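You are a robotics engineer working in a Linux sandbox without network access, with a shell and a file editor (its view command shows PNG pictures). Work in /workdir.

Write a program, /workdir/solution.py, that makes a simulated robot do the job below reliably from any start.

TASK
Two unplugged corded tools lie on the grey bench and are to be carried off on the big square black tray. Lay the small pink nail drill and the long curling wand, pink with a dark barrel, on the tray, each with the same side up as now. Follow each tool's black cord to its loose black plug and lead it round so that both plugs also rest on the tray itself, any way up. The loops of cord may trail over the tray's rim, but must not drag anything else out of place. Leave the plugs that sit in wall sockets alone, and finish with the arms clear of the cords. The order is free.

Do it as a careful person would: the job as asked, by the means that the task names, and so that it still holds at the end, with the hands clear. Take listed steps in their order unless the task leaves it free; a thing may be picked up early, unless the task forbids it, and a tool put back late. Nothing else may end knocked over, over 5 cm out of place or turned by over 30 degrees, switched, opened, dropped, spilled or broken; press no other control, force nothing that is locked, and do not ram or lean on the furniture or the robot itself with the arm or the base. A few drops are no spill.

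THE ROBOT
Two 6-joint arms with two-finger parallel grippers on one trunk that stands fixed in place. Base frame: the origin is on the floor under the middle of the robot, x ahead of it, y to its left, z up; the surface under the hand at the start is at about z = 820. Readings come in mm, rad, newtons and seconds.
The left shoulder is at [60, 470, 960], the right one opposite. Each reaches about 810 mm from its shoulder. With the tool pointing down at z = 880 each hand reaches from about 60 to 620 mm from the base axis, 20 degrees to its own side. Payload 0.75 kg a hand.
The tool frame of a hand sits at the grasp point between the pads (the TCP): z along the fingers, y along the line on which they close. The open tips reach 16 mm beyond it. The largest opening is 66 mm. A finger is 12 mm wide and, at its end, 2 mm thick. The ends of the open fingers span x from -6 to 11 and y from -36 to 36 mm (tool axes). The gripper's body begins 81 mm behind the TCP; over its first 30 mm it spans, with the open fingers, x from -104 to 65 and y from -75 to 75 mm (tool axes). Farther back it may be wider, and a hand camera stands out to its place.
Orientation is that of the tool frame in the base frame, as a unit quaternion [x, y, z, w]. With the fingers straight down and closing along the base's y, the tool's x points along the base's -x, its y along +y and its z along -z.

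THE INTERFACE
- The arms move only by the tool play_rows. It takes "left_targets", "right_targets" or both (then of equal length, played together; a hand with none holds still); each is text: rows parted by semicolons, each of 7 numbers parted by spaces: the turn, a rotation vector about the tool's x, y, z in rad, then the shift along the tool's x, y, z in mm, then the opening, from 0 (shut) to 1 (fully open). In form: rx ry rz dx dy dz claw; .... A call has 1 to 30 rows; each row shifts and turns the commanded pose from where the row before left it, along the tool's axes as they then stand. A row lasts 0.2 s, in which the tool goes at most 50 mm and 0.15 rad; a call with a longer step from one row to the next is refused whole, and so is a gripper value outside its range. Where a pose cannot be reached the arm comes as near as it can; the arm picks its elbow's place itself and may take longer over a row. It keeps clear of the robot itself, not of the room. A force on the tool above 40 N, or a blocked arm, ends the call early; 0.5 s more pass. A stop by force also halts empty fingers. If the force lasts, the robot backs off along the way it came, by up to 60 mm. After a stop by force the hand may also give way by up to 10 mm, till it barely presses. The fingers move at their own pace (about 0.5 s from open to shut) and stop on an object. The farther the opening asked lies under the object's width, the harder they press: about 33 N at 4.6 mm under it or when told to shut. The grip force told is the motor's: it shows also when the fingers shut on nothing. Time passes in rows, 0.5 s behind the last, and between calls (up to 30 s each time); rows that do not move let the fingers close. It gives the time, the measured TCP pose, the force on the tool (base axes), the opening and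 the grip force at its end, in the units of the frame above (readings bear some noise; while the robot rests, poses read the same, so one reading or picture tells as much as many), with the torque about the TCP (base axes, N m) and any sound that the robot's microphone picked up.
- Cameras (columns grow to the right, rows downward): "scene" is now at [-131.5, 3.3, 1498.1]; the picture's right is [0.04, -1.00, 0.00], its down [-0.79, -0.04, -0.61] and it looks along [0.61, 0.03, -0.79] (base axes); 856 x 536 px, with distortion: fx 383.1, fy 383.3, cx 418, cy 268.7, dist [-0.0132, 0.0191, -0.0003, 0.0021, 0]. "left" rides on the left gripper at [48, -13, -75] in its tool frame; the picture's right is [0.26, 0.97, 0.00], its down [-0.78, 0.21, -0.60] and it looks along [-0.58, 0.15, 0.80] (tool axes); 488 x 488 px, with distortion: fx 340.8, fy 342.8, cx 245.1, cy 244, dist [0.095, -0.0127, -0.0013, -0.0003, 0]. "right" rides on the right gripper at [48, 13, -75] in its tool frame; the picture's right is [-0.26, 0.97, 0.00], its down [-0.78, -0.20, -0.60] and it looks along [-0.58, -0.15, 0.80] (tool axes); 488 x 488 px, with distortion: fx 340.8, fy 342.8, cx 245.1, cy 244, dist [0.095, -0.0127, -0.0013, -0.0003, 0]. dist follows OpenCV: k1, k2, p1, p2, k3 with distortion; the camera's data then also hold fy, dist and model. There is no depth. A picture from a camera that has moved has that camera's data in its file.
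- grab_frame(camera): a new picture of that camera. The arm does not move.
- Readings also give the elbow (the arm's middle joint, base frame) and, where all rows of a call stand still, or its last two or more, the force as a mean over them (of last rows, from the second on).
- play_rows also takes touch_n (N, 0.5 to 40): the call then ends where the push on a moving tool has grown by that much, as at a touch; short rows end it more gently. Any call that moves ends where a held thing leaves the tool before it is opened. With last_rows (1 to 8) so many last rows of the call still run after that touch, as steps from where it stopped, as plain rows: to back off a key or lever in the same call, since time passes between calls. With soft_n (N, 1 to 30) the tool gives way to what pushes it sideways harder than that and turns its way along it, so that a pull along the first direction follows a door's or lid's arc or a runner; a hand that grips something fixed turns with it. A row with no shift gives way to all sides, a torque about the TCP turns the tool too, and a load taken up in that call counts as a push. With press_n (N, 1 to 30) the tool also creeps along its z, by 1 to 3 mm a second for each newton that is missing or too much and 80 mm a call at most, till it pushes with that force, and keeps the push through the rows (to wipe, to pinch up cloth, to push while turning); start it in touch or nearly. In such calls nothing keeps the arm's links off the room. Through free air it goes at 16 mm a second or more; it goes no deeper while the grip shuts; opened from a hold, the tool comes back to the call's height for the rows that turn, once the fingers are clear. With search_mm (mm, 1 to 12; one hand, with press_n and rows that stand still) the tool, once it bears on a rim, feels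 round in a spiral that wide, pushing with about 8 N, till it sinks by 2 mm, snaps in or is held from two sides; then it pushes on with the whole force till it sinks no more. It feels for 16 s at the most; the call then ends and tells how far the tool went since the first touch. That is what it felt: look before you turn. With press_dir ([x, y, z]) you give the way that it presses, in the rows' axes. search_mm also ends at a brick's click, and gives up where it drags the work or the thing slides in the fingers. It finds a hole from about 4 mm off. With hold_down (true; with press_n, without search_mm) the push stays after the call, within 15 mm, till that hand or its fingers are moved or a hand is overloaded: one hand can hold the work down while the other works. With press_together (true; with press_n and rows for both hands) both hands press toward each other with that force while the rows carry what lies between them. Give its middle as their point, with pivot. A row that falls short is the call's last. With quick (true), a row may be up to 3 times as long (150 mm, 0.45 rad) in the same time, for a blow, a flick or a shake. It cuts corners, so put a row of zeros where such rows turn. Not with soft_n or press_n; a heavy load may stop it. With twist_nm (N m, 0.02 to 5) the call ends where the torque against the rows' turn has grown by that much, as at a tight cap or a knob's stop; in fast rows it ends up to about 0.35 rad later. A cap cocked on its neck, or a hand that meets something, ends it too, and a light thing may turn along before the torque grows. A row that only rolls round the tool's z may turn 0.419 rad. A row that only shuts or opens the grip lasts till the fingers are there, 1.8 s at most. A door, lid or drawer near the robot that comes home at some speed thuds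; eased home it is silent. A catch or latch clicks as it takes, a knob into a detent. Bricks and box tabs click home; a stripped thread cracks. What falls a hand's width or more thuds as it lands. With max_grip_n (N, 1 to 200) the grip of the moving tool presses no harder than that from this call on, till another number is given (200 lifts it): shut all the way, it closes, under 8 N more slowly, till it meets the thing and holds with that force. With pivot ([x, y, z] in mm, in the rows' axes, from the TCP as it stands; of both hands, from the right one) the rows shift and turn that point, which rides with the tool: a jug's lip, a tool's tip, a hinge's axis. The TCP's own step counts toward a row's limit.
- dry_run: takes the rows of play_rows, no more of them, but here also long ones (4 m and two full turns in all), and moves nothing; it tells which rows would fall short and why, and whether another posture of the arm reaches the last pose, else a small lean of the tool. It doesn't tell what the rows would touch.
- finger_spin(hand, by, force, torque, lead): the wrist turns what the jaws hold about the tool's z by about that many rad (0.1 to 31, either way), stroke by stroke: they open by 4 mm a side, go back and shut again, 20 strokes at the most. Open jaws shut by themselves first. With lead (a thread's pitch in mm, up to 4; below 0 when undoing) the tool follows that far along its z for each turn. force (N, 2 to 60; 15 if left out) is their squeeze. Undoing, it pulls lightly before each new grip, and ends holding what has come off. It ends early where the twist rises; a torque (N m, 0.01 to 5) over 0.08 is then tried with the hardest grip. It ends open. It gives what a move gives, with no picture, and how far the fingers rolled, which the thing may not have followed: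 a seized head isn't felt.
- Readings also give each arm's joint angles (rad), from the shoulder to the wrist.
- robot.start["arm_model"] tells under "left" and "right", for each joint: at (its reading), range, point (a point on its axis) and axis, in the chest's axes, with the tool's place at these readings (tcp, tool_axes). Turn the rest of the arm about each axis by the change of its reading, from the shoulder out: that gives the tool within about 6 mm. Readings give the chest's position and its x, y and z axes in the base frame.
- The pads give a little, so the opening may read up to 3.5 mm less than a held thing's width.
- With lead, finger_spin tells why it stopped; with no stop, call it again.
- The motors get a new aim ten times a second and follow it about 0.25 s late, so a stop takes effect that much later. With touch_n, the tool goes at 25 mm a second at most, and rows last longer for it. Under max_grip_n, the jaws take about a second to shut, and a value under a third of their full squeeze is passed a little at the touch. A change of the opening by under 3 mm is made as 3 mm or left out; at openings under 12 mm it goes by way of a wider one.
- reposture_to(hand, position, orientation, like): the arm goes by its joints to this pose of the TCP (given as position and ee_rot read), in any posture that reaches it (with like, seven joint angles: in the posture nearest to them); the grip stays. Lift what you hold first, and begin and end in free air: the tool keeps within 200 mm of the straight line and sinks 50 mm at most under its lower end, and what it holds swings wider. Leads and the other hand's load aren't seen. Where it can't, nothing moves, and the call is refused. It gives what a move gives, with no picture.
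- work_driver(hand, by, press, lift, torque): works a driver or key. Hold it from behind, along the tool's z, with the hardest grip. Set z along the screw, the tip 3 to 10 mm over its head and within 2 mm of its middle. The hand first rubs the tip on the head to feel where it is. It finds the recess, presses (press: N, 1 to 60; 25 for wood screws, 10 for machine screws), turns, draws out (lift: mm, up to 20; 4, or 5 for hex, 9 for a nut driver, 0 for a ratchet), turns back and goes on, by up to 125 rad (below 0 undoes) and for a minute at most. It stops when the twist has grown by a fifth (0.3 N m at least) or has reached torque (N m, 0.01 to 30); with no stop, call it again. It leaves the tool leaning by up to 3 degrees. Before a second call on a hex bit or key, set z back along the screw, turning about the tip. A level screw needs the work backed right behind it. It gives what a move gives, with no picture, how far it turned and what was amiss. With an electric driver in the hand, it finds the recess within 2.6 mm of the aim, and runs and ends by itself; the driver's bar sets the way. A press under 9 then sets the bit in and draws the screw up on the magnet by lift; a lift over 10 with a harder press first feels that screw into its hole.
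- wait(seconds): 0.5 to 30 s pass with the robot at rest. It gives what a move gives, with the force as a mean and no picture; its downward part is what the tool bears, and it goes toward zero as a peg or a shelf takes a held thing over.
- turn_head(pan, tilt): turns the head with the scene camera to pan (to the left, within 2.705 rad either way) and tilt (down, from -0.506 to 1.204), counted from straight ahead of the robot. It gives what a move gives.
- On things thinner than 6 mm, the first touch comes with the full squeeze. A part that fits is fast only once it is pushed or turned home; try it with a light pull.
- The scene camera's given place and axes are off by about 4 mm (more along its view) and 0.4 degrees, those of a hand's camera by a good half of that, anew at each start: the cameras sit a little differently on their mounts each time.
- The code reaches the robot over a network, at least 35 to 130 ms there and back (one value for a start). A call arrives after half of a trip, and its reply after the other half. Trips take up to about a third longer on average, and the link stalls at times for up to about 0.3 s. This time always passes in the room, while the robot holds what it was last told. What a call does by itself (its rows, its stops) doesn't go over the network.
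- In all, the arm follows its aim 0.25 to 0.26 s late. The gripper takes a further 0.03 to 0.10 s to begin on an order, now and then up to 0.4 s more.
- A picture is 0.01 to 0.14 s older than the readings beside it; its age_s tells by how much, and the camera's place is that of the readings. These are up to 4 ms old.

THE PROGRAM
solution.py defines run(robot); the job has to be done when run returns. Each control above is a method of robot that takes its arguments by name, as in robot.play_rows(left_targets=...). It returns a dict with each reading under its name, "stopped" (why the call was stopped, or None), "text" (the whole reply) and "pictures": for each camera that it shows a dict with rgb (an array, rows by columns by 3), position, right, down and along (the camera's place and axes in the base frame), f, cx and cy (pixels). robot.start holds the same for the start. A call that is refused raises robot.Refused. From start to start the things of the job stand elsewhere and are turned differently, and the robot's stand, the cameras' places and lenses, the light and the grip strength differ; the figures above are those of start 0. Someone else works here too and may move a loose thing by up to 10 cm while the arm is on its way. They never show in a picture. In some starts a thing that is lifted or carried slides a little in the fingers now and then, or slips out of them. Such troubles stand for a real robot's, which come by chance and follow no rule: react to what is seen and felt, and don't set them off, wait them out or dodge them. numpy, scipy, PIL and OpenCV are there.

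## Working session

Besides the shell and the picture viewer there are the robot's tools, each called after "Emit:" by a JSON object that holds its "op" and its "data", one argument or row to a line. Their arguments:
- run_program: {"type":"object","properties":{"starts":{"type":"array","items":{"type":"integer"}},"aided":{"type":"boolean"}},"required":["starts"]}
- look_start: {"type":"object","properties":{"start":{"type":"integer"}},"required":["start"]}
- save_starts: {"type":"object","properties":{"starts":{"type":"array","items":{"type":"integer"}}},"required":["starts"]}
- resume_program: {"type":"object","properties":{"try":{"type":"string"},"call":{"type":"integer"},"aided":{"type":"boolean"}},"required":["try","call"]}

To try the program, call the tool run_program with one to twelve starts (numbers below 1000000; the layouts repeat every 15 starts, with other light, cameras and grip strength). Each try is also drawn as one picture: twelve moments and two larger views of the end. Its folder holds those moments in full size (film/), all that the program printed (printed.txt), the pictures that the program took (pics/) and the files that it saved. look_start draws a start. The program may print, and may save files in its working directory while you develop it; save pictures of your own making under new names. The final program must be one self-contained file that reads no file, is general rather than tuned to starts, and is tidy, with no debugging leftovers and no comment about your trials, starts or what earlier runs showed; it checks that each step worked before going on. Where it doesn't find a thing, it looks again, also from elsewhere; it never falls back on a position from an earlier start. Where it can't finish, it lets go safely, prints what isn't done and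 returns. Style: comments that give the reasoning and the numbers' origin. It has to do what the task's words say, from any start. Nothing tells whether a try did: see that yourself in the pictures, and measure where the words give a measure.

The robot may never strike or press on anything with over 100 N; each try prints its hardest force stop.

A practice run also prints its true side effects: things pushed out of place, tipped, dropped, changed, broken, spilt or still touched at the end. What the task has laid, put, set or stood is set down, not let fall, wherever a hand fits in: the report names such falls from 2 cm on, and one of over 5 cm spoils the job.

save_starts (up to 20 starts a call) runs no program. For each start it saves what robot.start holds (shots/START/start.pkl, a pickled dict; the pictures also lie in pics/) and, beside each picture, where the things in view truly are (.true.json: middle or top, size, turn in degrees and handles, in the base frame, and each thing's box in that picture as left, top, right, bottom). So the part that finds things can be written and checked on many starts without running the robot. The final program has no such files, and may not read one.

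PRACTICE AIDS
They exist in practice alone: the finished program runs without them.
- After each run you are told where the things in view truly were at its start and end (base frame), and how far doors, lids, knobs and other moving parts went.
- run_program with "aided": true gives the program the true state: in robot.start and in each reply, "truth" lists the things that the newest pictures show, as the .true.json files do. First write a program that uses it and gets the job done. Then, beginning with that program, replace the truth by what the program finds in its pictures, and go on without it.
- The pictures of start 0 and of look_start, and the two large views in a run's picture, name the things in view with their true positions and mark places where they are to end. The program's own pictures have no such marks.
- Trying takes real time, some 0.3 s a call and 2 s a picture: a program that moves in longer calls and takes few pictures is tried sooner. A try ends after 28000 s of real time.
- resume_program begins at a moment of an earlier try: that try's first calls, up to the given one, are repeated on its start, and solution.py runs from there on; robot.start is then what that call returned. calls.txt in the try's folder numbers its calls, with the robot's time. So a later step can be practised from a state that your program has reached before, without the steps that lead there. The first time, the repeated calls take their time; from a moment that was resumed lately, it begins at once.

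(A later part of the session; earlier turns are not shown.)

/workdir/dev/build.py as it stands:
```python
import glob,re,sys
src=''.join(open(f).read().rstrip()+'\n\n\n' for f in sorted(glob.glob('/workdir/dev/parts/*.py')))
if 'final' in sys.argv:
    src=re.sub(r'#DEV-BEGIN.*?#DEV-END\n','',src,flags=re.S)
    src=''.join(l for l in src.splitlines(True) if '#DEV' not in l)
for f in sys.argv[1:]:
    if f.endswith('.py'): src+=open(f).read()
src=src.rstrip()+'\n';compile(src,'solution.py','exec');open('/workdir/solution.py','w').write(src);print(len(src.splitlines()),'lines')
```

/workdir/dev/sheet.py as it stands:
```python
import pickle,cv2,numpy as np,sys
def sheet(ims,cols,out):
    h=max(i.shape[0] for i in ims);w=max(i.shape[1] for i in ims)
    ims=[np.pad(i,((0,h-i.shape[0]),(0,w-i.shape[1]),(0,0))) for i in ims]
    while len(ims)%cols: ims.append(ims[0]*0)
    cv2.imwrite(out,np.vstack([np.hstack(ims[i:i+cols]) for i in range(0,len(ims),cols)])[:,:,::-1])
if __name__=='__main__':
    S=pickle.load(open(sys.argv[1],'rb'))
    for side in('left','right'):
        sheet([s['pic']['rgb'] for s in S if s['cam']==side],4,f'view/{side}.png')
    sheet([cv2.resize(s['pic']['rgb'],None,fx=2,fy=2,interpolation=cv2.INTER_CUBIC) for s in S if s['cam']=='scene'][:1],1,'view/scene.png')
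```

```bash
cd /workdir/dev; cat parts/75_plan.py
```

```text
# ---------------------------------------------------------------- planning
# Costs are rough risks: about 1 for any move at all, 10 for a sure failure.

# A move is a row of numbers: which end of the cord (0 tool, 1 plug) and which arm; whether
# the hand is turned by half a turn, whether the thing turns the long way round, and whether
# it is first led round the scale; the fingers' lean along the thing, and across it at the
# start and at the goal; the goal; the heights over the start, midway and over the goal; the
# midway point's shift and extra turn.
(END, SIDE, FLIP, LONG_WAY, LED_ROUND, PITCH, ROLL, GOAL_ROLL, GOAL_X, GOAL_Y, GOAL_YAW,
 LIFT, VIA_Z, DESCENT, VIA_X, VIA_Y, VIA_YAW) = range(17)
MUTATION = np.array([[0, 0, 0, 0, 0, .05, .02, .02, 5, 5, .05, 20, 25, 10, 25, 25, .15],
                     [0, 0, 0, 0, 0, .08, .04, .06, 12, 12, .25, 35, 40, 25, 40, 40, .3]])
CLEARANCE = 62.0    # lifts a thing's underside over the tallest of the others, 45 mm
HOVER = np.array([25.0, 0.0, -100.0])   # from here, in its own axes, the hand has a thing in full view
HOPELESS = 60.0     # no plan that costs as much is tried
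BASE_EDGE = 200.0   # a loop that comes nearer than this touches the robot's base


def hand_paths(bench, shape, positions, yaws, moves, spacing=None, count=None):
    """The TCP's positions and axes along each move of things that lie at these poses."""
    m = moves.T
    spin = wrap(m[GOAL_YAW] - yaws)
    spin = spin - 2 * np.pi * np.sign(spin) * m[LONG_WAY]
    goal = np.stack([m[GOAL_X], m[GOAL_Y], np.zeros_like(spin)], -1)
    # A thing that is held rolled lands on one foot, some 20 mm from its middle.
    goal[:, 2] = (np.where(outside(bench.survey.tray, TRAY_SIZE, goal) < 0, TRAY_FLOOR, BENCH_Z)
                  + shape.rest + 20 * np.abs(m[GOAL_ROLL]))
    start, goal = positions + turn_z(yaws) @ shape.grasp, goal + turn_z(yaws + spin) @ shape.grasp
    ends = np.stack([np.c_[start, yaws, m[ROLL]], np.c_[goal, yaws + spin, m[GOAL_ROLL]]], 1)
    corners = np.array([[1, 0], [1, 0], [0.5, 0.5], [0, 1], [0, 1]]) @ ends
    corners[:, 1:4, 2] += moves[:, [LIFT, VIA_Z, DESCENT]]
    corners[:, 2, [0, 1, 3]] += moves[:, [VIA_X, VIA_Y, VIA_YAW]]
    if m[LED_ROUND].all():
        corners = corners[:, [0, 1] + [1] * len(bench.way_round) + [2, 3, 4]]
        corners[:, 2:-3, :3] = bench.way_round
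    legs = np.diff(corners, axis=1)
    spans = length(legs * (1, 1, 1, 110, 110)) + 1e-6
    count = count or int(spans.sum(1).max() / spacing) + 2
    run = np.outer(spans.sum(1), np.linspace(0, 1, count))[..., None] - (np.cumsum(spans, 1) - spans)[:, None]
    path = corners[:, :1] + np.clip(run / spans[:, None], 0, 1) @ legs
    held = turn(np.outer(m[PITCH], (0, 1, 0))) @ turn_z(np.pi * m[FLIP]) @ DOWN
    axes = turn_z(path[..., 3]) @ turn(path[..., 4:] * (1, 0, 0)) @ held[:, None]
    return path[..., :3], within_reach(m[SIDE][:, None], path[..., :3], axes)


class Futures(Cords):
    """Cords, each with the poses of its two ends and the moves that led there."""

    FIELDS = Cords.FIELDS + ("places", "yaws", "moves", "cost")

    def __init__(self, shape, poses, points):
        super().__init__(shape, poses[0], points)
        self.places = np.array([[pose.position for pose in poses]])
        self.yaws = np.array([[pose.yaw for pose in poses]])
        self.moves, self.cost = np.zeros((1, 0, 17)), np.zeros(1)

    def feelers(self):
        """Points every half link along the cords; the last is at the plug's underside."""
        nodes = self.nodes()
        points = np.repeat(nodes, 2, 1)[:, :-1]
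        points[:, 1::2] = (nodes[:, 1:] + nodes[:, :-1]) / 2
        points[:, -1, 2] -= self.radii[-1] - CORD_RADIUS
        return points


class History:
    """What the robot remembers of one cord."""

    def __init__(self):
        self.first_rest = None  # the shape in which it first lay
        self.plan = ()          # what is left of the last plan
        self.last_end = None    # the end that was moved last
        self.detours = 0        # moves that brought nothing onto the tray
        self.misses = 0         # grasps in a row that came to nothing
        self.pinned = False     # whether the other tool has come to lie on it
        self.touch_ups = 2      # moves that may yet be spent on its loop or on freeing it


class Planner:
    """Searches for up to three moves that bring one tool and its plug onto the tray."""

    def __init__(self, survey, shape, history, rng, wand=None):
        """`wand` is where the wand is going to lie, if the drill goes first."""
        self.shapes, self.tray, self.wand = (shape, PLUG), survey.tray, wand
        self.bench, self.front_edge = Bench(survey, shape), survey.front_edge
        self.history, self.rng = history, rng
        self.goes_first = not all(survey.on_tray(other_tool(shape)))
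        self.done = np.array(survey.on_tray(shape))
        poses = survey.tools[shape], survey.plugs[shape]
        self.now = now = Futures(shape, poses, self.bench.cord)
        if history.first_rest is None:
            history.first_rest = now.rest
        now.rest = np.float32(turn(MEMORY * turn_between(now.rest, history.first_rest)) @ now.rest)
        for _ in range(3):
            now.settle(self.bench.ground, pull=np.float32(30))
        now.stuck = now.nodes()[..., :2]

    def random_moves(self, end, count, staging):
        """Moves onto the tray or, for staging, to some other place on the bench."""
        rng, moves = self.rng, np.zeros((count, 17))
        shape, m = self.shapes[end], moves.T

        def sometimes(share, values):
            return values * (rng.random(values.shape[-1]) < share)

        m[END], m[SIDE], m[FLIP] = end, rng.choice([-1, 1], count), rng.choice(2, count)
        m[LONG_WAY], m[GOAL_YAW] = rng.random(count) < 0.12, rng.uniform(-np.pi, np.pi, count)
        m[PITCH] = rng.normal(0, 0.3 - 0.1 * end, count)
        for column in (ROLL, GOAL_ROLL):
            m[column] = sometimes(0.3, rng.uniform(-0.26, 0.26, count))
        m[[LIFT, VIA_Z]] = CLEARANCE + sometimes(0.4 + 0.4 * end, rng.uniform(0, 160 + 140 * end, (2, count)))
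        m[[VIA_X, VIA_Y, VIA_YAW]] = sometimes(0.6, rng.normal(0, (80, 80, 0.4), (count, 3)).T)
        goals = self.tray.place(rng.uniform(-110, 110, (count, 3)))
        if staging:
            goals = (self.now.places[0, end] * 2 + self.tray.position) / 3 + rng.normal(0, 120, (count, 3))
        elif shape is WAND:     # it only fits along a diagonal; its middle is 80 mm up its axis
            m[GOAL_YAW] = self.tray.yaw + (rng.choice(4, count) + 0.5) * np.pi / 2 + rng.normal(0, 0.08, count)
            goals = (self.tray.position - along(m[GOAL_YAW]) * rng.normal(80, 10, (count, 1))
                     + rng.normal(0, 7, (count, 3)))
        moves[:, [GOAL_X, GOAL_Y]] = goals[:, :2]
        # Some go high above a point of the cord first, which lifts it off what it lies round.
        over = rng.random(count) < 0.15 + 0.15 * end
        via = self.now.nodes()[0, rng.integers(LINKS, size=count)] - (self.now.places[0, end] + goals) / 2
        via += np.c_[rng.normal(0, 60, (count, 2)), rng.uniform(120 + 60 * end, 300 + 300 * end, count)]
        moves[np.ix_(over, [VIA_X, VIA_Y, VIA_Z])] = via[over]
        m[DESCENT] = CLEARANCE + sometimes(0.5, rng.random(count) * (m[VIA_Z] - CLEARANCE))
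        return moves

    def goal_cost(self, futures, end, moves):
        """Is there room for the thing, and for the fingers beside it, where it is to go?"""
        shape, goals, yaws = self.shapes[end], moves[:, [GOAL_X, GOAL_Y, END]] * (1, 1, 0), moves[:, GOAL_YAW]
        discs = discs_at(shape, goals, yaws)
        margin = tray_margin(self.tray, shape, discs)
        cost = np.where(margin > 0, 5 * ramp(margin, 18 + 14 * end, 0) ** 2, np.inf)
        free = ((self.bench.room[cell_of(discs)] - discs[..., 2]).min(-1) > 12)
        cost[free] = 0.0
        cost += (0.8 + 2.5 * self.history.detours) * (free | self.done[end])
        fingers = [shape.grasp * (1, 0, 0) + (0, side * (shape.size[1] / 2 + 6), 9) for side in (-1, 1)]
        bulk = np.hstack([discs, fingers @ turn_z(yaws).swapaxes(1, 2) + goals[:, None]])
        partner = discs_at(self.shapes[1 - end], futures.places[:, 1 - end], futures.yaws[:, 1 - end])
        room = np.minimum(gaps(bulk, partner), gaps(bulk, self.bench.others)).min(1)
        if self.wand is not None:
            room = np.minimum(room, gaps(bulk, discs_at(WAND, self.wand.position, self.wand.yaw)).min(1) - 6)
        on_cord = ramp(gaps(discs, self.bench.other_cord).min(1), 12, -4)
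        return cost + np.where(room > -4, 5 * ramp(room, 20, -4) ** 2, np.inf) + 2.5 * on_cord

    def hand_cost(self, futures, end, moves, count):
        """Can the arm make the move, with a sound grasp and without touching anything?"""
        shape, yaws = self.shapes[end], futures.yaws[:, end]
        positions, axes = hand_paths(self.bench, shape, futures.places[:, end], yaws, moves, count=count)
        turned = axes @ axes[:, :1].swapaxes(-1, -2)
        lean, roll = np.arccos(-axes[:, [0, -1], 2, 2].clip(-1, 1)), np.abs(axes[:, [0, -1], 2, 1])
        dip = np.abs((turned[:, -1, 2] * along(yaws)).sum(-1))
        cost = strain(moves[:, SIDE, None], positions, axes) + (0.8 * lean ** 2 + 8 * ramp(lean, 0.7, 1.0)).sum(1)
        # A tool has to land nearly level, or it tips over; a plug may land any way up.
        limits = {DRILL: (0.26, 0.1), WAND: (0.2, 0.04), PLUG: (0.6, 0.6)}[shape]
        cost += ((roll / limits[0]) ** 2).sum(1) * 0.7 + (dip / limits[1]) ** 2
        if count == 2:
            return cost
        hovers = positions[:, [0, -1]] + axes[:, [0, -1]] @ HOVER
        hands = (np.hstack([positions, hovers])[:, :, None]
                 + HAND_POINTS @ np.hstack([axes, axes[:, [0, -1]]]).swapaxes(-1, -2))
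        underside = (shape.discs * (1, 1, 0) - shape.rest * UP - shape.grasp) @ turn_z(yaws).swapaxes(1, 2)
        load = positions[:, :, None] + underside[:, None] @ turned.swapaxes(-1, -2)
        aloft = positions[..., 2] > positions[:, [0, -1], 2].max(1, keepdims=True) + CLEARANCE - 8
        cost += self.bench.bumping(hands, 10) + self.bench.bumping(load + ~aloft[..., None, None] * 1e3 * UP, 18)
        # Should it slip, it had better fall onto the bare bench.
        cost += 3 * ramp(positions[..., 0] - self.front_edge, 70, 0).mean(1)
        cost += 30 * self.bench.drag[cell_of(positions)].mean(1)
        return cost

    def advance(self, futures, end, moves):
        """Play these moves on the model, in place, and add what they cost."""
        shape, bench, f = self.shapes[end], self.bench, futures
        f.cost = f.cost + 1 + self.goal_cost(f, end, moves) + self.hand_cost(f, end, moves, 14)
        last_end = f.moves[0, -1, END] if f.moves.size else self.history.last_end
        f.moves = np.hstack([f.moves, moves[:, None]])
        steps = 56 if moves[0, LED_ROUND] else 28 + 8 * end
        positions, axes = hand_paths(bench, shape, f.places[:, end], f.yaws[:, end], moves, count=steps)
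        f.cost += ((0.002 if end else 0.008) * (positions[..., 2].max(1) - positions[:, 0, 2] - CLEARANCE)
                   + 0.0005 * length(np.diff(positions, axis=1)).sum(1))      # low and short is safest
        turned = axes @ axes[:, :1].swapaxes(-1, -2)
        point, frame = (f.nodes()[:, -1], f.frames[:, -1]) if end else (f.root, f.root_axes)
        points = np.float32(positions + (turned @ (point - positions[:, 0])[:, None, :, None])[..., 0])
        frames = np.float32(turned @ frame[:, None])
        tool, before, plug_before = discs_at(self.shapes[0], f.places[:, 0], f.yaws[:, 0]), f.feelers(), f.nodes()[:, -1]
        hanging = before[..., 0].min(1) < self.front_edge - 20
        if not end:     # only the plug can be lifted high enough to take a loop off the scale
            f.cost += 8 * bench.lasso(before)
        if end != last_end:     # where a cord crosses its tool, what was moved last lies on top
            f.cost += 4 * ramp(gaps(as_discs(before[:, 4:]), tool).min(1), 0, -8)
        for k in range(1, steps):
            if not end:
                f.root, f.root_axes = points[:, k], frames[:, k]
            f.settle(bench.ground, (points[:, k], frames[:, k]) if end else None)
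            after = f.feelers()
            f.cost += bench.rubbing(before, after)
            f.cost += bench.nearing(before, after)
            if end:     # the cord must not sweep its own tool along
                low = ramp(after[:, 4::2, 2] - BENCH_Z, 45, 25) * (gaps(as_discs(after[:, 4::2]), tool[:, ::2]) < 8)
                f.cost += 0.02 * (low * length(after - before)[:, 4::2]).max(1)
            f.cost += 0.1 * ramp(after[..., 0].min(1), BASE_EDGE, BASE_EDGE - 100) * (k > 16)
            f.cost += 0.2 * ramp(length(f.moments()[:, 1:]).max(1), 9e4, 2e5) + ramp(f.tension[:, 8], 900, 3000)
            f.cost += 2 * ramp(f.shove, 400, 2400)      # 1 N is some 1400 mm of cord
            before = after
        f.cost += self.release_cost(f, end)
        for _ in range(3):
            f.settle(bench.ground)
        f.cost += bench.rubbing(before, f.feelers())
        if not end:
            f.places[:, 0, :2], f.yaws[:, 0] = moves[:, [GOAL_X, GOAL_Y]], moves[:, GOAL_YAW]
            # Near the bench's edge, a plug that is dragged may fall. The model has no loops
            # that hang over that edge; they pull on the plug far sooner.
            dragged = ramp(length(f.nodes()[:, -1] - plug_before), 10, 100)
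            plug, tool = discs_at(PLUG, f.nodes()[:, -1], f.yaws[:, 1]), discs_at(shape, f.places[:, 0], f.yaws[:, 0])
            f.cost += 6 * dragged ** 0.5 * ramp(gaps(plug, tool).min(1), 60, 0)     # or slide under its tool
            f.cost += dragged + 8 * ramp(plug_before[:, 0] - self.front_edge, 200, 40) * np.maximum(dragged, hanging)
        f.places[:, 1, :2] += (f.nodes()[:, -1] - plug_before)[:, :2]
        f.yaws[:, 1] = heading(f.frames[:, -1, :, 0])
        f.cost += self.resting_cost(f)
        return f

    def release_cost(self, futures, end):
        """Will the strained cord roll or turn its tool, or fling its plug, once that is let go?
        The limits are the model's figures at which the real cords begin to."""
        moments = futures.moments()
        roll, _, yaw = np.abs(moments[:, :1] @ futures.root_axes)[:, 0].T / (2 if self.shapes[0] is WAND else 1)
        cost = 3 * ramp(roll, 8e3, 3e4) ** 2
        cost += 2 * ramp(yaw, 2e4, 1e5) ** 2
        # A cord that has to climb over a neighbour within its first 140 mm levers its tool up.
        climbs = ramp(gaps(as_discs(futures.feelers()[:, :4]), self.bench.others), 15, -10)
        cost += (climbs * (4, 3.5, 2.5, 1)).max(1)
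        cost += 2 * ramp(length(moments[:, -1]), 2e4, 1e5) * end
        cost += (futures.energy() / 5e4) ** 2
        return cost

    def resting_cost(self, futures):
        """What is amiss with the way in which cord and plug lie after a move."""
        feelers, plug = futures.feelers(), futures.places[:, 1]
        tool = discs_at(self.shapes[0], futures.places[:, 0], futures.yaws[:, 0])
        cord = as_discs(feelers)
        return (4.0 * self.bench.lasso(feelers)
                + 1.0 * ramp(gaps(cord[:, 4:], tool).min(1), 10, -5)
                + 1.5 * ramp(length((feelers[:, :-6] - plug[:, None])[..., :2]).min(1), 50, 25)
                + (2.0 if self.goes_first else 0.7) * ramp(gaps(cord, self.bench.others).min(1), 25, 0)
                + 0.5 * ramp(gaps(cord, self.bench.other_cord).min(1), 25, 5)
                + 4.0 * ramp(plug[:, 0] - min(self.front_edge + 30, self.now.places[0, 1, 0] - 5), 0, -25))

    def final_cost(self, futures):
        """What is amiss if this is how the pair is left."""
        nodes = np.hstack([futures.places[:, :1], futures.nodes()])
        nearest = nodes[:, 1:, 0].min(1) - BASE_EDGE
        cost = 4 * ramp(nearest, 75, 0) ** 2 + 3 * ramp(nearest, 0, -100)
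        cost += 3 * ramp(nodes[..., 2].max(1) - BENCH_Z, 80, 250)   # a high arch may yet fall over
        inside = ramp(outside(self.tray, TRAY_SIZE, nodes), 10, -20)
        cost += 0.05 * inside.sum(1)
        if self.goes_first:     # the wand parts the tray: its own plug goes right, the drill left
            origin, yaw = ((self.wand.position[None], np.array([self.wand.yaw])) if self.wand is not None
                           else (futures.places[:, 0], futures.yaws[:, 0]))
            left = along(yaw + np.pi / 2) * np.sign(np.cos(yaw))[:, None]
            offset = ((nodes - origin[:, None]) * left[:, None]).sum(-1)
            trespass = inside * (ramp(offset, 10, 50) if self.shapes[0] is WAND else ramp(offset, 50, 10))
            cost += 0.5 * trespass.sum(1) + 2.5 * trespass[:, [0, -1]].sum(1)
        return cost

    def missing(self, futures):
        """For each future and each end of the cord, how surely it is not yet on the tray."""
        off = np.stack([ramp(tray_margin(self.tray, shape, discs_at(shape, futures.places[:, end],
                                                                    futures.yaws[:, end])), 6, -12)
                        for end, shape in enumerate(self.shapes)], 1)
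        moved = (futures.moves[..., END, None] == (0, 1)).any(1)
        unchanged = length(futures.places - self.now.places) < 8
        return np.where(moved, off, np.where(self.done, off * ~unchanged, 1.0))

    def total(self, futures):
        return futures.cost + self.final_cost(futures) + 8 * self.missing(futures).sum(1)

    def promise(self, futures):
        """Like total(), for plans that are still to be continued."""
        return futures.cost + 0.3 * self.final_cost(futures) + 2 * self.missing(futures).sum(1)

    def branch(self, parents, end, staging, count):
        """So many futures one move on, sifted by the cheap tests first; or None."""
        moves = self.random_moves(end, 120 * count, staging)
        moves[:, LED_ROUND] = end and parents is self.now and self.bench.lasso(parents.feelers())[0] > 0.3
        index = self.rng.integers(len(parents.cost), size=len(moves))
        cost = 0.6 * self.rng.gumbel(size=len(moves))       # keeps the choice varied
        tests = ((self.goal_cost, 30), (lambda *a: self.hand_cost(*a, 2), 4), (lambda *a: self.hand_cost(*a, 14), 1))
        for test, keep in tests:
            cost = cost + test(SimpleNamespace(places=parents.places[index], yaws=parents.yaws[index]), end, moves)
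            best = np.argsort(cost)[:min(keep * count, (cost < 20).sum())]
            cost, moves, index = cost[best], moves[best], index[best]
            if not len(best):
                return None
        return self.advance(parents.take(index), end, moves)

    def replay(self, plans):
        """Play whole plans, all with the same order of ends, each on a slightly different cord."""
        futures = self.now.take(np.zeros(len(plans), int))
        futures.stiffness *= np.float32(self.rng.lognormal(0, 0.3, len(plans)))
        futures.friction *= np.float32(self.rng.lognormal(0, 0.3, futures.friction.shape))
        futures.rest = np.float32(turn(self.rng.normal(0, 0.04, (len(plans), LINKS, 3))) @ futures.rest)
        for moves in plans.swapaxes(0, 1):
            self.advance(futures, int(moves[0, END]), moves)
        return futures

    def judge(self, plans, measure, repeats):
        """The least cost, as a mean over so many cords, and the eight best plans in order."""
        costs = np.nan_to_num(measure(self.replay(np.repeat(plans, repeats, 0))), nan=HOPELESS)
        costs = np.minimum(costs, HOPELESS).reshape(-1, repeats).mean(1)
        return costs.min(), plans[np.argsort(costs)[:8]]

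    def breed(self, plans, measure):
        """Mix and vary good plans once, and judge the outcome."""
        rng, ends = self.rng, plans[0, :, END].astype(int)
        varied, mates = plans[rng.integers(len(plans), size=(2, 64))]
        alike = ((varied == mates)[..., :PITCH].all(-1)
                 & (np.abs(varied - mates)[..., GOAL_YAW] < 0.7) & (rng.random(varied.shape[:2]) < 0.5))
        varied[alike] = (varied[alike] + mates[alike]) / 2
        varied += (rng.normal(size=varied.shape) * MUTATION[ends] * rng.lognormal(0, 0.5, (64, len(ends), 1))
                   * (rng.random(varied.shape) < 0.35))
        varied[..., LIFT:DESCENT + 1] = np.maximum(varied[..., LIFT:DESCENT + 1], CLEARANCE)
        plans = np.vstack([plans, self.judge(varied, measure, 1)[1]])
        return self.judge(plans, measure, 3)

    def step_off(self):
        """The best single move of the tool to some place that is off the other cord."""
        def measure(futures):
            tool = discs_at(self.shapes[0], futures.places[:, 0], futures.yaws[:, 0])
            return self.promise(futures) + 12 * ramp(gaps(tool, self.bench.other_cord).min(1), 25, 0)

        options = [(HOPELESS, [()])]
        for futures in filter(None, (self.branch(self.now, 0, staging, 150) for staging in (False, True))):
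            options.append(self.breed(futures.moves[np.argsort(measure(futures))[:8]], measure))
        return min(options, key=lambda option: option[0])[1][0]

    def explore(self, effort):
        """A beam search. For each promising order of ends: (cost, the best plans)."""
        found, level, bound = [], [self.now], HOPELESS
        for _ in range(3):
            children = []
            for parents in level:
                order = parents.moves[0, :, END].tolist()
                lacking = self.missing(parents).min(0) > 0.9
                for end, staging in ((0, False), (1, False), (0, True), (1, True)):
                    left = lacking[1 - end] + int(staging)
                    if (len(order) + 1 + left > 3 or parents.cost.min() + 1.4 * (1 + left) > bound
                            or staging and (end in order or not lacking[end])):
                        continue
                    futures = self.branch(parents, end, staging, effort * (110 if lacking[end] else 60))
                    if futures is None:
                        continue
                    measure = self.promise if left else self.total
                    cost, plans = self.judge(futures.moves[np.argsort(measure(futures))[:12]], measure, 2)
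                    if not left:
                        found.append((cost, plans))
                        bound = min(bound, cost)
                    elif not order:     # a first move that is hard to get right is worth refining
                        better = plans
                        for _ in range(4 * (effort - 1)):
                            better = self.breed(better, measure)[1]
                        plans = np.vstack([plans, better])
                    children.append(self.replay(plans))
            level = sorted(children, key=lambda f: (self.missing(f).min(0) > 0.9).sum())
        return found

    def search(self):
        """(cost, moves) of the best plan found; no moves if the pair is best left as it is.
        The riskier the best plan so far, the longer the search goes on."""
        def ranked(entries):
            return sorted(entries, key=lambda entry: entry[0])

        best = (self.total(self.now)[0] if self.done.all() else HOPELESS, [()])
        kept = [(0.0, self.history.plan[None])] if len(self.history.plan) else []
        for effort in (1, 2, 3):
            herds = kept + ranked(self.explore(effort))[:3]
            for size in np.repeat((4, 3, 2, 1, 1), (effort + 2) // 2):
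                herds = ranked(self.breed(plans, self.total) for _, plans in herds[:size])
                herds = [herd for herd in herds if herd[0] < 1.3 * herds[0][0]]
            kept = ranked(self.judge(plans, self.total, 10) for _, plans in herds)[:1]
            best = ranked([best] + kept)[0]
            note("  attempt", [(round(float(c), 1), p[0, :, END].astype(int).tolist()) for c, p in kept])  #DEV
            if best[0] < 2.5 * (~self.done).sum() + 2 * effort:
                break
        return best[0], best[1][0]
```

```bash
cd /workdir/dev; cat parts/90_job.py parts/99_dev.py; cat ev.py rv.py ends.py
```

```text
# ---------------------------------------------------------------- the job

HEAD_POSES = ((0.0, 0.88), (0.2, 0.98), (-0.2, 0.98), (0.0, 0.75))  # the first shows the whole bench
MOST_ROUNDS = 18    # four moves do the job if nothing goes wrong
NEAR = np.array([0.0, 0.0, -45.0])      # the fingertips are still just above the thing


class Job:
    def __init__(self, robot):
        self.robot = robot
        self.arms = {side: Arm(robot, side) for side in (1, -1)}
        self.rng = np.random.default_rng(0)
        self.survey = None
        self.greys = {}         # the bench's colour in each hand camera
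        self.histories = {WAND: History(), DRILL: History()}
        self.expected, self.sighted, self.missed = {}, {}, []       # hints for the next survey
        self.confirmed = set()  # the tools whose plugs the survey has from a hand camera
        self.wand_goal = None   # kept free while the drill goes first
        self.order_changed = False

    def picture(self, camera):
        return shot(self.robot, camera)  #DEV
        return self.robot.grab_frame(camera=camera)["pictures"][camera]

    def look(self):
        """Park the arms and survey the bench; from other head poses too, if a thing is
        missing or in doubt."""
        self.park()
        found = []
        for pan, tilt in HEAD_POSES:
            self.robot.turn_head(pan=pan, tilt=tilt)
            try:
                survey = Survey(self.picture("scene"), self.expected, self.sighted, self.missed)
            except NotFound:
                if not found and (pan, tilt) == HEAD_POSES[-1]:
                    raise
                continue
            survey.shot = SHOTS[-1]  #DEV
            found.append((sum(survey.doubts.values()), pan, tilt, survey))
            if not any(survey.doubts.values()):
                break
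        _, pan, tilt, survey = min(found)
        self.robot.turn_head(pan=pan, tilt=tilt)
        self.survey = survey
        keep_survey(self)  #DEV
        self.confirmed, self.sighted = set(self.sighted), {}
        self.expected = {shape: np.vstack([line, survey.plugs[shape].position])
                         for shape, line in survey.lines.items()}
        for shape, history in self.histories.items():
            history.pinned = history.pinned and survey.crossed(shape)
        for arm in self.arms.values():
            if arm not in self.greys:
                self.greys[arm] = View(self.picture(arm.name), survey.bare_bench()).grey

    def park(self):
        for arm in self.arms.values():
            if length(arm.aim - shoulder_of(arm.side) - PARK) > 30:
                arm.park()

    def plan_for(self, shape):
        """(planner, moves) for this tool and its plug; no moves if nothing is left to do."""
        survey, history = self.survey, self.histories[shape]
        if survey.doubts[shape] and history.misses >= 3:    # the hand cameras can't find it either
            return None, []
        if all(survey.on_tray(shape)):
            if survey.lines[shape][:, 0].min() > BASE_EDGE or not history.touch_ups:
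                return None, []
            history.touch_ups -= 1
        planner = Planner(survey, shape, history, self.rng, self.wand_goal)
        cost, history.plan = planner.search()  #DEV
        note("PLAN", shape.name, cost, *["\n      %s" % m for m in history.plan])  #DEV
        return planner, history.plan  #DEV
        history.plan = planner.search()[1]
        return planner, history.plan

    def plan(self):
        """The wand goes first, as it fits only along a diagonal, unless it would come to
        lie on the drill's cord."""
        for shape, history in self.histories.items():
            if history.pinned and history.touch_ups and not all(self.survey.on_tray(shape)):
                history.touch_ups -= 1      # pulling on this cord would tow the other tool and the tray
                planner = Planner(self.survey, other_tool(shape), self.histories[other_tool(shape)], self.rng)
                planner.history.plan = planner.step_off()
                note("PLAN step off", planner.history.plan)  #DEV
                return planner, planner.history.plan
        if self.wand_goal is not None:
            planner, moves = self.plan_for(DRILL)
            if len(moves):
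                return planner, moves
            self.wand_goal = None
        planner, moves = self.plan_for(WAND)
        if not len(moves):
            return self.plan_for(DRILL)
        goals = [Pose((m[GOAL_X], m[GOAL_Y], TRAY_FLOOR), m[GOAL_YAW]) for m in moves if not m[END]]
        if goals and not self.order_changed and not all(self.survey.on_tray(DRILL)):
            if gaps(discs_at(WAND, goals[-1].position, goals[-1].yaw), planner.bench.other_cord).min() < 15:
                self.wand_goal, self.order_changed = goals[-1], True
                return self.plan_for(DRILL)
        return planner, moves

    def grasp(self, arm, planner, seen, move):
        """Take hold of a thing, with two looks on the way down. Returns its pose as this
        arm's readings have it, or None if the plan has to be made anew."""
        tool, shape = planner.shapes[0], planner.shapes[int(move[END])]
        confirmed = shape is PLUG and tool in self.confirmed

        def hand_for(pose):
            positions, axes = hand_paths(planner.bench, shape, pose.position[None], np.array([pose.yaw]),
                                         move[None], count=2)
            return positions[0, 0], axes[0, 0]

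        def close_up(expected, spread):
            view = View(self.picture(arm.name), self.survey.bare_bench(), self.greys[arm])
            pose, match = plug_close_up(view, expected, spread) if shape is PLUG else tool_close_up(view, shape, expected)
            keep_close(shape, expected, pose, match, self.greys[arm])  #DEV
            # The silhouette's size is a poor measure of height, so it counts only in part.
            height = seen.position[2] + np.clip(0.4 * (pose.position[2] - seen.position[2]), -4, 6)
            yaw = expected.yaw + wrap(2 * (pose.yaw - expected.yaw)) / 2 if confirmed else pose.yaw
            return Pose(view.at_height(pose.position, height), yaw) if match > 0.48 else None

        def differs(pose, other, distance):
            return length(pose.position - other.position) > distance or abs(wrap(pose.yaw - other.yaw)) > 0.33

        position, axes = hand_for(seen)
        hover = position + axes @ HOVER
        arm.swing(hover + 30 * UP, axes)
        arm.follow([hover], [within_reach(arm.side, hover, axes)], 30)
        pose = close_up(seen, 16)
        if pose is None:
            if self.survey.doubts[tool] or not any(length(seen.position - place) < 25 for place in self.missed):
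                self.missed.append(seen.position)
                return None
            pose = seen     # the head has now seen it there twice; the grip will tell
        elif confirmed and length(pose.position - seen.position) < 32:
            # A tumbled plug looks different from each side; the closing fingers square it up.
            pose = Pose(pose.position, seen.yaw + np.clip(pose.yaw - seen.yaw, -0.3, 0.3))
        elif differs(pose, seen, 32):
            if shape is PLUG:
                self.sighted[tool] = pose
            return None
        position, axes = hand_for(pose)
        arm.arrive(position + axes @ NEAR, axes, 20)
        closer = close_up(pose, 5)
        if closer is not None and not differs(closer, pose, 14):
            pose = closer
        arm.arrive(*hand_for(pose), 15)
        arm.set_opening(0.0)
        if not shape.widths[0] < arm.width < shape.widths[1]:
            arm.set_opening(FULL_OPENING)
            return None
        return pose

    def set_down(self, arm, position, axes):
        """Lower the thing till it bears on what is under it, and let go."""
        arm.arrive(position - 3 * UP, axes, 10)
        arm.set_opening(arm.width + 16)     # no wider, for the neighbours' sake

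    def follow_tray(self, position, axes):
        """A pose of the hand, moved along with the tray if that has been shifted."""
        old = self.survey.tray
        new = self.survey.tray_in(self.picture("scene"))
        note("tray shift", new.position - old.position, new.yaw - old.yaw)  #DEV
        if length(new.position - old.position) < 12 or outside(old, TRAY_SIZE, position) > 0:
            return position, axes
        return new.place(old.local(position)), new.axes @ old.axes.T @ axes

    def carry(self, arm, positions, axes):
        """Take the held thing along a path and set it down; if the way is blocked, back
        where it was. Returns whether it has got to the path's end."""
        arrived = False
        way = positions[:, 2] > positions[-1, 2] + 30
        try:
            arm.follow(positions[way], axes[way], 25)
            goal, goal_axes = self.follow_tray(positions[-1], axes[-1])
            arm.follow([goal + (arm.aim[2] - goal[2]) * UP, goal + 22 * UP], [goal_axes] * 2, 20)
            arrived = True
        except Stopped as stop:
            note("STOP", stop)  #DEV
            arm.set_opening(0.0)
            if arm.width < 15:      # it has slipped out
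                return False
            goal, goal_axes = positions[0], axes[0]
            reached = length(positions - arm.position).argmin()
            arm.follow(positions[reached:0:-1], axes[reached:0:-1], 25)
        self.set_down(arm, goal, goal_axes)
        return arrived

    def perform(self, planner, move):
        end, arm = int(move[END]), self.arms[move[SIDE]]
        tool, shape = planner.shapes[0], planner.shapes[end]
        seen = (self.survey.tools, self.survey.plugs)[end][tool]
        keep_plan(planner, move)  #DEV
        pose = self.grasp(arm, planner, seen, move)
        planner.history.misses = planner.history.misses + 1 if pose is None else 0
        if pose is None:
            note("NO GRASP")  #DEV
            return
        future = planner.advance(planner.now.take([0]), end, move[None])
        # The hand's and the head's views differ mostly by the arm's own error, which it
        # has at the goal as well.
        move = move.copy()
        move[[GOAL_X, GOAL_Y]] += np.clip(0.6 * (pose.position - seen.position)[:2], -9, 9)
        move[GOAL_YAW] += wrap(pose.yaw - seen.yaw)
        positions, axes = hand_paths(planner.bench, shape, pose.position[None], np.array([pose.yaw]),
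                                     move[None], spacing=15)
        self.histories[other_tool(tool)].pinned |= not end      # until the survey shows it lying clear
        if self.carry(arm, positions[0], axes[0]):
            self.expected[tool], history = np.vstack([future.root, future.nodes()[0]]), planner.history
            history.plan, history.last_end = history.plan[1:], end
            history.detours += planner.done[end] or outside(planner.tray, TRAY_SIZE, positions[0, -1]) > 0

    def let_go(self, arm):
        """After a stop: if the hand still holds something, lower it till it touches, then open."""
        if arm.opening > 0:
            return
        if arm.width > 15 and arm.aim[2] > BENCH_Z + 40:
            with contextlib.suppress(Stopped):
                arm.follow([np.r_[arm.aim[:2], BENCH_Z + 30]], [arm.aim_axes], 8)
        with contextlib.suppress(Stopped):
            arm.set_opening(arm.width + 16)

    def work(self):
        """Go on till a survey shows nothing left to do. Returns what is not done."""
        self.look()
        for _ in range(MOST_ROUNDS):
            planner, moves = self.plan()
            if len(moves):
                try:
                    self.perform(planner, moves[0])
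                except Stopped:
                    note("STOPPED")  #DEV
                    self.let_go(self.arms[moves[0][SIDE]])
                self.look()
            elif all(self.survey.on_tray(WAND) + self.survey.on_tray(DRILL)):
                break
        undone = []
        for shape, line in self.survey.lines.items():
            checks = zip(self.survey.on_tray(shape) + [not self.survey.doubts[shape], line[:, 0].min() > BASE_EDGE - 10],
                         (" is not on the tray", "'s plug is not on the tray", "'s plug was not found for sure",
                          "'s cord may touch the robot"))
            undone += ["the " + shape.name + fault for good, fault in checks if not good]
        return undone


def run(robot):
    global SAVE; SAVE = True  #DEV
    job = Job(robot)
    try:
        undone = job.work()
    except NotFound as missing:
        undone = ["cannot find %s, so the job is left as it stands" % missing]
    except robot.Refused as refusal:
        undone = ["the robot refused a move (%s), so the job is left as it stands" % refusal]
        for arm in job.arms.values():
            with contextlib.suppress(robot.Refused):
                arm.aim, arm.aim_axes = arm.position, arm.axes
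                job.let_go(arm)
                arm.park()
    print("Not done: " + "; ".join(undone) if undone else "Both tools and both plugs lie on the tray.")
#DEV-BEGIN
import pickle
LOG = []
SHOTS = []
def note(*a):
    np.set_printoptions(precision=2, suppress=True, linewidth=200)
    LOG.append(' '.join('%.2f' % x if isinstance(x, (float, np.floating)) else str(x) for x in a))
    if SAVE: open('log.txt', 'a').write(LOG[-1] + '\n')
SAVE = False
def dump(): pickle.dump(SHOTS, open('shots.pkl', 'wb'))
def flat(p): return np.r_[p.position, p.yaw, p.roll, p.dip]
def shot(robot, cam):
    r = robot.grab_frame(camera=cam)
    SHOTS.append(dict(tag='', cam=cam, pic=r['pictures'][cam], truth=r.get('truth')))
    dump()
    return r['pictures'][cam]
def keep_survey(job):
    s = job.survey
    if s.shot is not SHOTS[-1]: SHOTS.append(dict(s.shot))
    note('doubts', list(s.doubts.values()))
    SHOTS[-1].update(tag='survey', expected={k.name: v for k, v in job.expected.items()}, sighted={k.name: flat(v) for k, v in job.sighted.items()}, missed=list(job.missed),
        tools={k.name: flat(v) for k, v in s.tools.items()}, plugs={k.name: flat(v) for k, v in s.plugs.items()}, lines={k.name: v for k, v in s.lines.items()}, tray=flat(s.tray))
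    note('SURVEY', len(SHOTS) - 1, *[(k.name[:4], int(s.on_tray(k)[0]), int(s.on_tray(k)[1]), int(s.lines[k][:, 0].min())) for k in s.tools]); dump()
def keep_close(shape, expected, pose, match, grey):
    SHOTS[-1].update(tag='close', shape=shape.name, expected=flat(expected), pose=flat(pose), match=match, grey=grey)
    note('close', len(SHOTS) - 1, shape.name, (pose.position - expected.position).round(1), wrap(pose.yaw - expected.yaw), pose.roll, 'match', match); dump()
def keep_plan(planner, move):
    e = int(move[END]); f = planner.now.take([0])
    p = hand_paths(planner.bench, planner.shapes[e], f.places[:, e], f.yaws[:, e], move[None], count=20)[0][0]
    planner.advance(f, e, move[None])
    [s for s in SHOTS if s['tag'] == 'survey'][-1].update(move=move, tool=planner.shapes[0].name, path=p, future=np.vstack([f.root, f.nodes()[0]]), wand=None if planner.wand is None else flat(planner.wand)); dump()
#DEV-END
# truth-based summary of aided runs
from data import *
import re
def rot(a): a=np.radians(a);return np.array([[np.cos(a),-np.sin(a)],[np.sin(a),np.cos(a)]])
for pat in sys.argv[1:]:
  for d,S in shots('runs/'+pat):
    V=[s for s in S if s['tag']=='survey'];log=open('/workdir/runs/%s/log.txt'%d).read()
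    out='%s moves %d nograsp %d stop %d |'%(d[9:],log.count('tray shift'),log.count('NO GRASP'),log.count('STOP'))
    if not V or not V[0]['truth']: print(out);continue
    A,B=max([s['truth'] for s in S[:3]],key=len),V[-1]['truth'];T=tr(V[-1]);t=T['serving tray']
    for n,k in(('curling wand','W'),('nail drill','D'),('curling wand plug','wp'),('nail drill plug','dp')):
        if n not in T: out+=' %s ?'%k;continue
        x=T[n];c=(np.array(x['centre'][:2])-t['centre'][:2])@rot(t['yaw'])
        out+=' %s m%d z%d t%d f%d;'%(k,145-abs(c).max(),x['centre'][2],x.get('tilt',0),x['foot_top_z'][0])
    A=[x for s in S for x in s['truth']];mx=[x for x in A if x['name']=='colour mixer switch'][0]['centre'];o=np.round((np.array(mx[:2])-(604,43))/50)*50
    home={'sectioning clip':[(480,445,-93),(508,445,-91),(480,555,-92),(508,555,-85)],'colour scale':[(590,-475,-90)]};t0=tr(V[0])['serving tray'];home['serving tray']=[(*(t0['centre'][:2]-o),t0['yaw'])]
    for y in B:
        if y['name'] in home:
            x=min(home[y['name']],key=lambda x:np.linalg.norm(x[:2]+o-y['centre'][:2]))
            dd=np.linalg.norm(x[:2]+o-y['centre'][:2]);da=(y['yaw']-x[2]+180)%360-180
            if dd>8 or abs(da)>5 or y.get('tilt',0)>10: out+=' [%s %dmm %d° t%d]'%(y['name'].split()[1],dd,da,y.get('tilt',0))
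    print(out)
# review of runs: one strip of surveys a run, with the planned path and the predicted cord
from data import *
import cv2,draw
from sheet import sheet
m=load_sol();SH={s.name:s for s in(m.WAND,m.DRILL,m.PLUG)}
P=lambda f:m.Pose(f[:3],*f[3:])
def panel(s,txt,f):
    v=m.View(s['pic'],np.zeros((1,3)),np.ones(3,'f4'));im=draw.top(m,v)
    for n,col in(('nail drill',(255,0,0)),('curling wand',(0,200,0))):
        draw.dots(m,v,im,s['lines'][n],col,1+(f<.8))
        for Q in m.parts_of(m.PLUG,P(s['plugs'][n])): draw.hull(m,v,im,Q,col)
    if 'move' in s:
        draw.dots(m,v,im,s['path']*(1,1,0)+(0,0,828),(255,255,0),2);draw.line(m,v,im,s['future'],(0,120,255),1)
        mv=s['move'];txt+=' %s%s%d'%('TP'[int(mv[0])],'RL'[int(mv[1]>0)],max(mv[-6:-3]))
    return draw.crop(im,txt,f)
if __name__=='__main__':
    cols=int(sys.argv[1]);ims=[]
    for pat in sys.argv[2:]:
        for d,S in shots('runs/'+pat):
            row=[panel(s,'%s #%d'%(d[9:],i),1900/cols/640) for i,s in enumerate(S) if s['tag']=='survey'][:int(os.environ.get('MAX',99))]
            ims+=row+[row[0]*0]*(-len(row)%cols)
    sheet(ims,cols,'../view/a.png')
from data import *
import cv2
from sheet import sheet
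from rv import m,P
ims=[]
for pat in sys.argv[1:]:
  for d,S in shots('runs/'+pat):
    s=[s for s in S if s['cam']=='scene'][-1];v=m.View(s['pic'],np.zeros((1,3)),np.ones(3,'f4'));c=np.array(tr(s)['serving tray']['centre']) if s.get('truth') else s['tray'][:3]
    u,w=v.project(c).astype(int);r=int(s['pic']['f']*.34);im=(255*(s['pic']['rgb']/255)**.7).astype('u1')[max(w-r*3//4,0):w+r*3//4,u-r:u+r]
    im=cv2.resize(im,(632,474),interpolation=cv2.INTER_CUBIC);cv2.putText(im,d[9:],(2,18),0,.7,(255,0,0),2);ims.append(im)
if os.environ.get('X'): ims.append(cv2.resize(next(shots('runs/016_start128'))[1][0]['pic']['rgb'][130:430,220:620],(632,474),interpolation=cv2.INTER_CUBIC))
sheet(ims,3,'../view/a.png')
```

```bash
cd /workdir/dev; python build.py; cat data.py t5.py t25.py; ls ../runs/016_start157 ../runs/017_start157 ../shots | head -120
```

```text
1914 lines
import pickle,glob,numpy as np,os,sys,types
def load_sol():
    src=''.join(open(f).read()+'\n\n' for f in sorted(glob.glob('/workdir/dev/parts/*.py')))
    open('/workdir/dev/sol.py','w').write(src.rstrip()+'\n')
    import sol; return sol
def shots(pat='runs/00[345]_*'):
    for d in sorted(glob.glob('/workdir/'+pat),key=lambda d:(int(d.split('start')[-1])%15,d)):
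        if os.path.exists(d+'/shots.pkl'): yield d.split('/')[-1],pickle.load(open(d+'/shots.pkl','rb'))
def tr(s): return {t['name']:t for t in s['truth']}
from rs import *
import time,draw
from why import why
from sheet import sheet
from multiprocessing import Pool
def job(a):
    d,s=a;sv=m.Survey(s['pic']);im=draw.top(m,sv.view);txt=d[9:];wand=None
    for sh in(m.WAND,m.DRILL)[:int(os.environ.get('N',2))]:
        m.LOG.clear();t=time.time();Pl=m.Planner(sv,sh,m.History(),np.random.default_rng(0),wand);c,plan=Pl.search()
        txt+='\n  %.1f %s %s %.0fs'%(c,' '.join('%s%s%d'%('TP'[int(v[0])],'RL'[int(v[1]>0)],max(v[-6:-3])) for v in plan),''.join(l[9:] for l in m.LOG),time.time()-t)
        if os.environ.get('WHY'): txt+='\n     '+why(m,Pl,plan,.45)
        f=draw.plan(m,sv,Pl,plan,im)
        wand=m.Pose(f.places[0,0],f.yaws[0,0])
    print(txt,flush=True);return draw.crop(im,d[9:],.75)
J=[(d,S[0]) for d,S in shots('runs/00[45]_*') if len(sys.argv)<2 or d[9:] in sys.argv[1:]]
sheet(Pool(2).map(job,J,1),4,'../view/a.png')
from rs import *
from rv import panel
from sheet import sheet
ims=[]
for s in next(shots('runs/016_start128'))[1]:
    try:
        o=m.Survey(s['pic']);T=tr(s)
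        print([((p.position-T[k.name]['centre']).round(),round(np.degrees(p.yaw))) for k,p in o.tools.items()],[(p.position-T[k.name+' plug']['centre']).round() for k,p in o.plugs.items()],o.mixer and m.flat(o.mixer),o.scale and m.flat(o.scale),o.front_edge,m.LOG[-1][:60])
        if not ims:
            B=m.Bench(o,m.DRILL);ims=[np.dstack([np.clip(B.tall,0,255),B.drag*4000,o.view.from_above(o.view.light,822)*150]).astype('u1')[::-1,::-1]]
    except m.NotFound as e: print(e)
sheet(ims,1,'../view/b.png')
../runs/016_start157:
calls.txt
film.png
log.txt
printed.txt
solution.py

../runs/017_start157:
calls.txt
film.png
log.txt
printed.txt
shots.pkl
solution.py

../shots:
0
1
10
100
101
102
103
104
105
106
107
108
109
11
110
111
112
113
114
115
116
117
118
119
12
120
121
122
123
124
125
126
127
128
129
13
130
131
132
133
134
135
136
137
138
139
14
140
141
142
143
144
145
146
147
148
149
150
151
152
153
154
155
156
157
158
159
2
3
4
5
6
7
8
9
```

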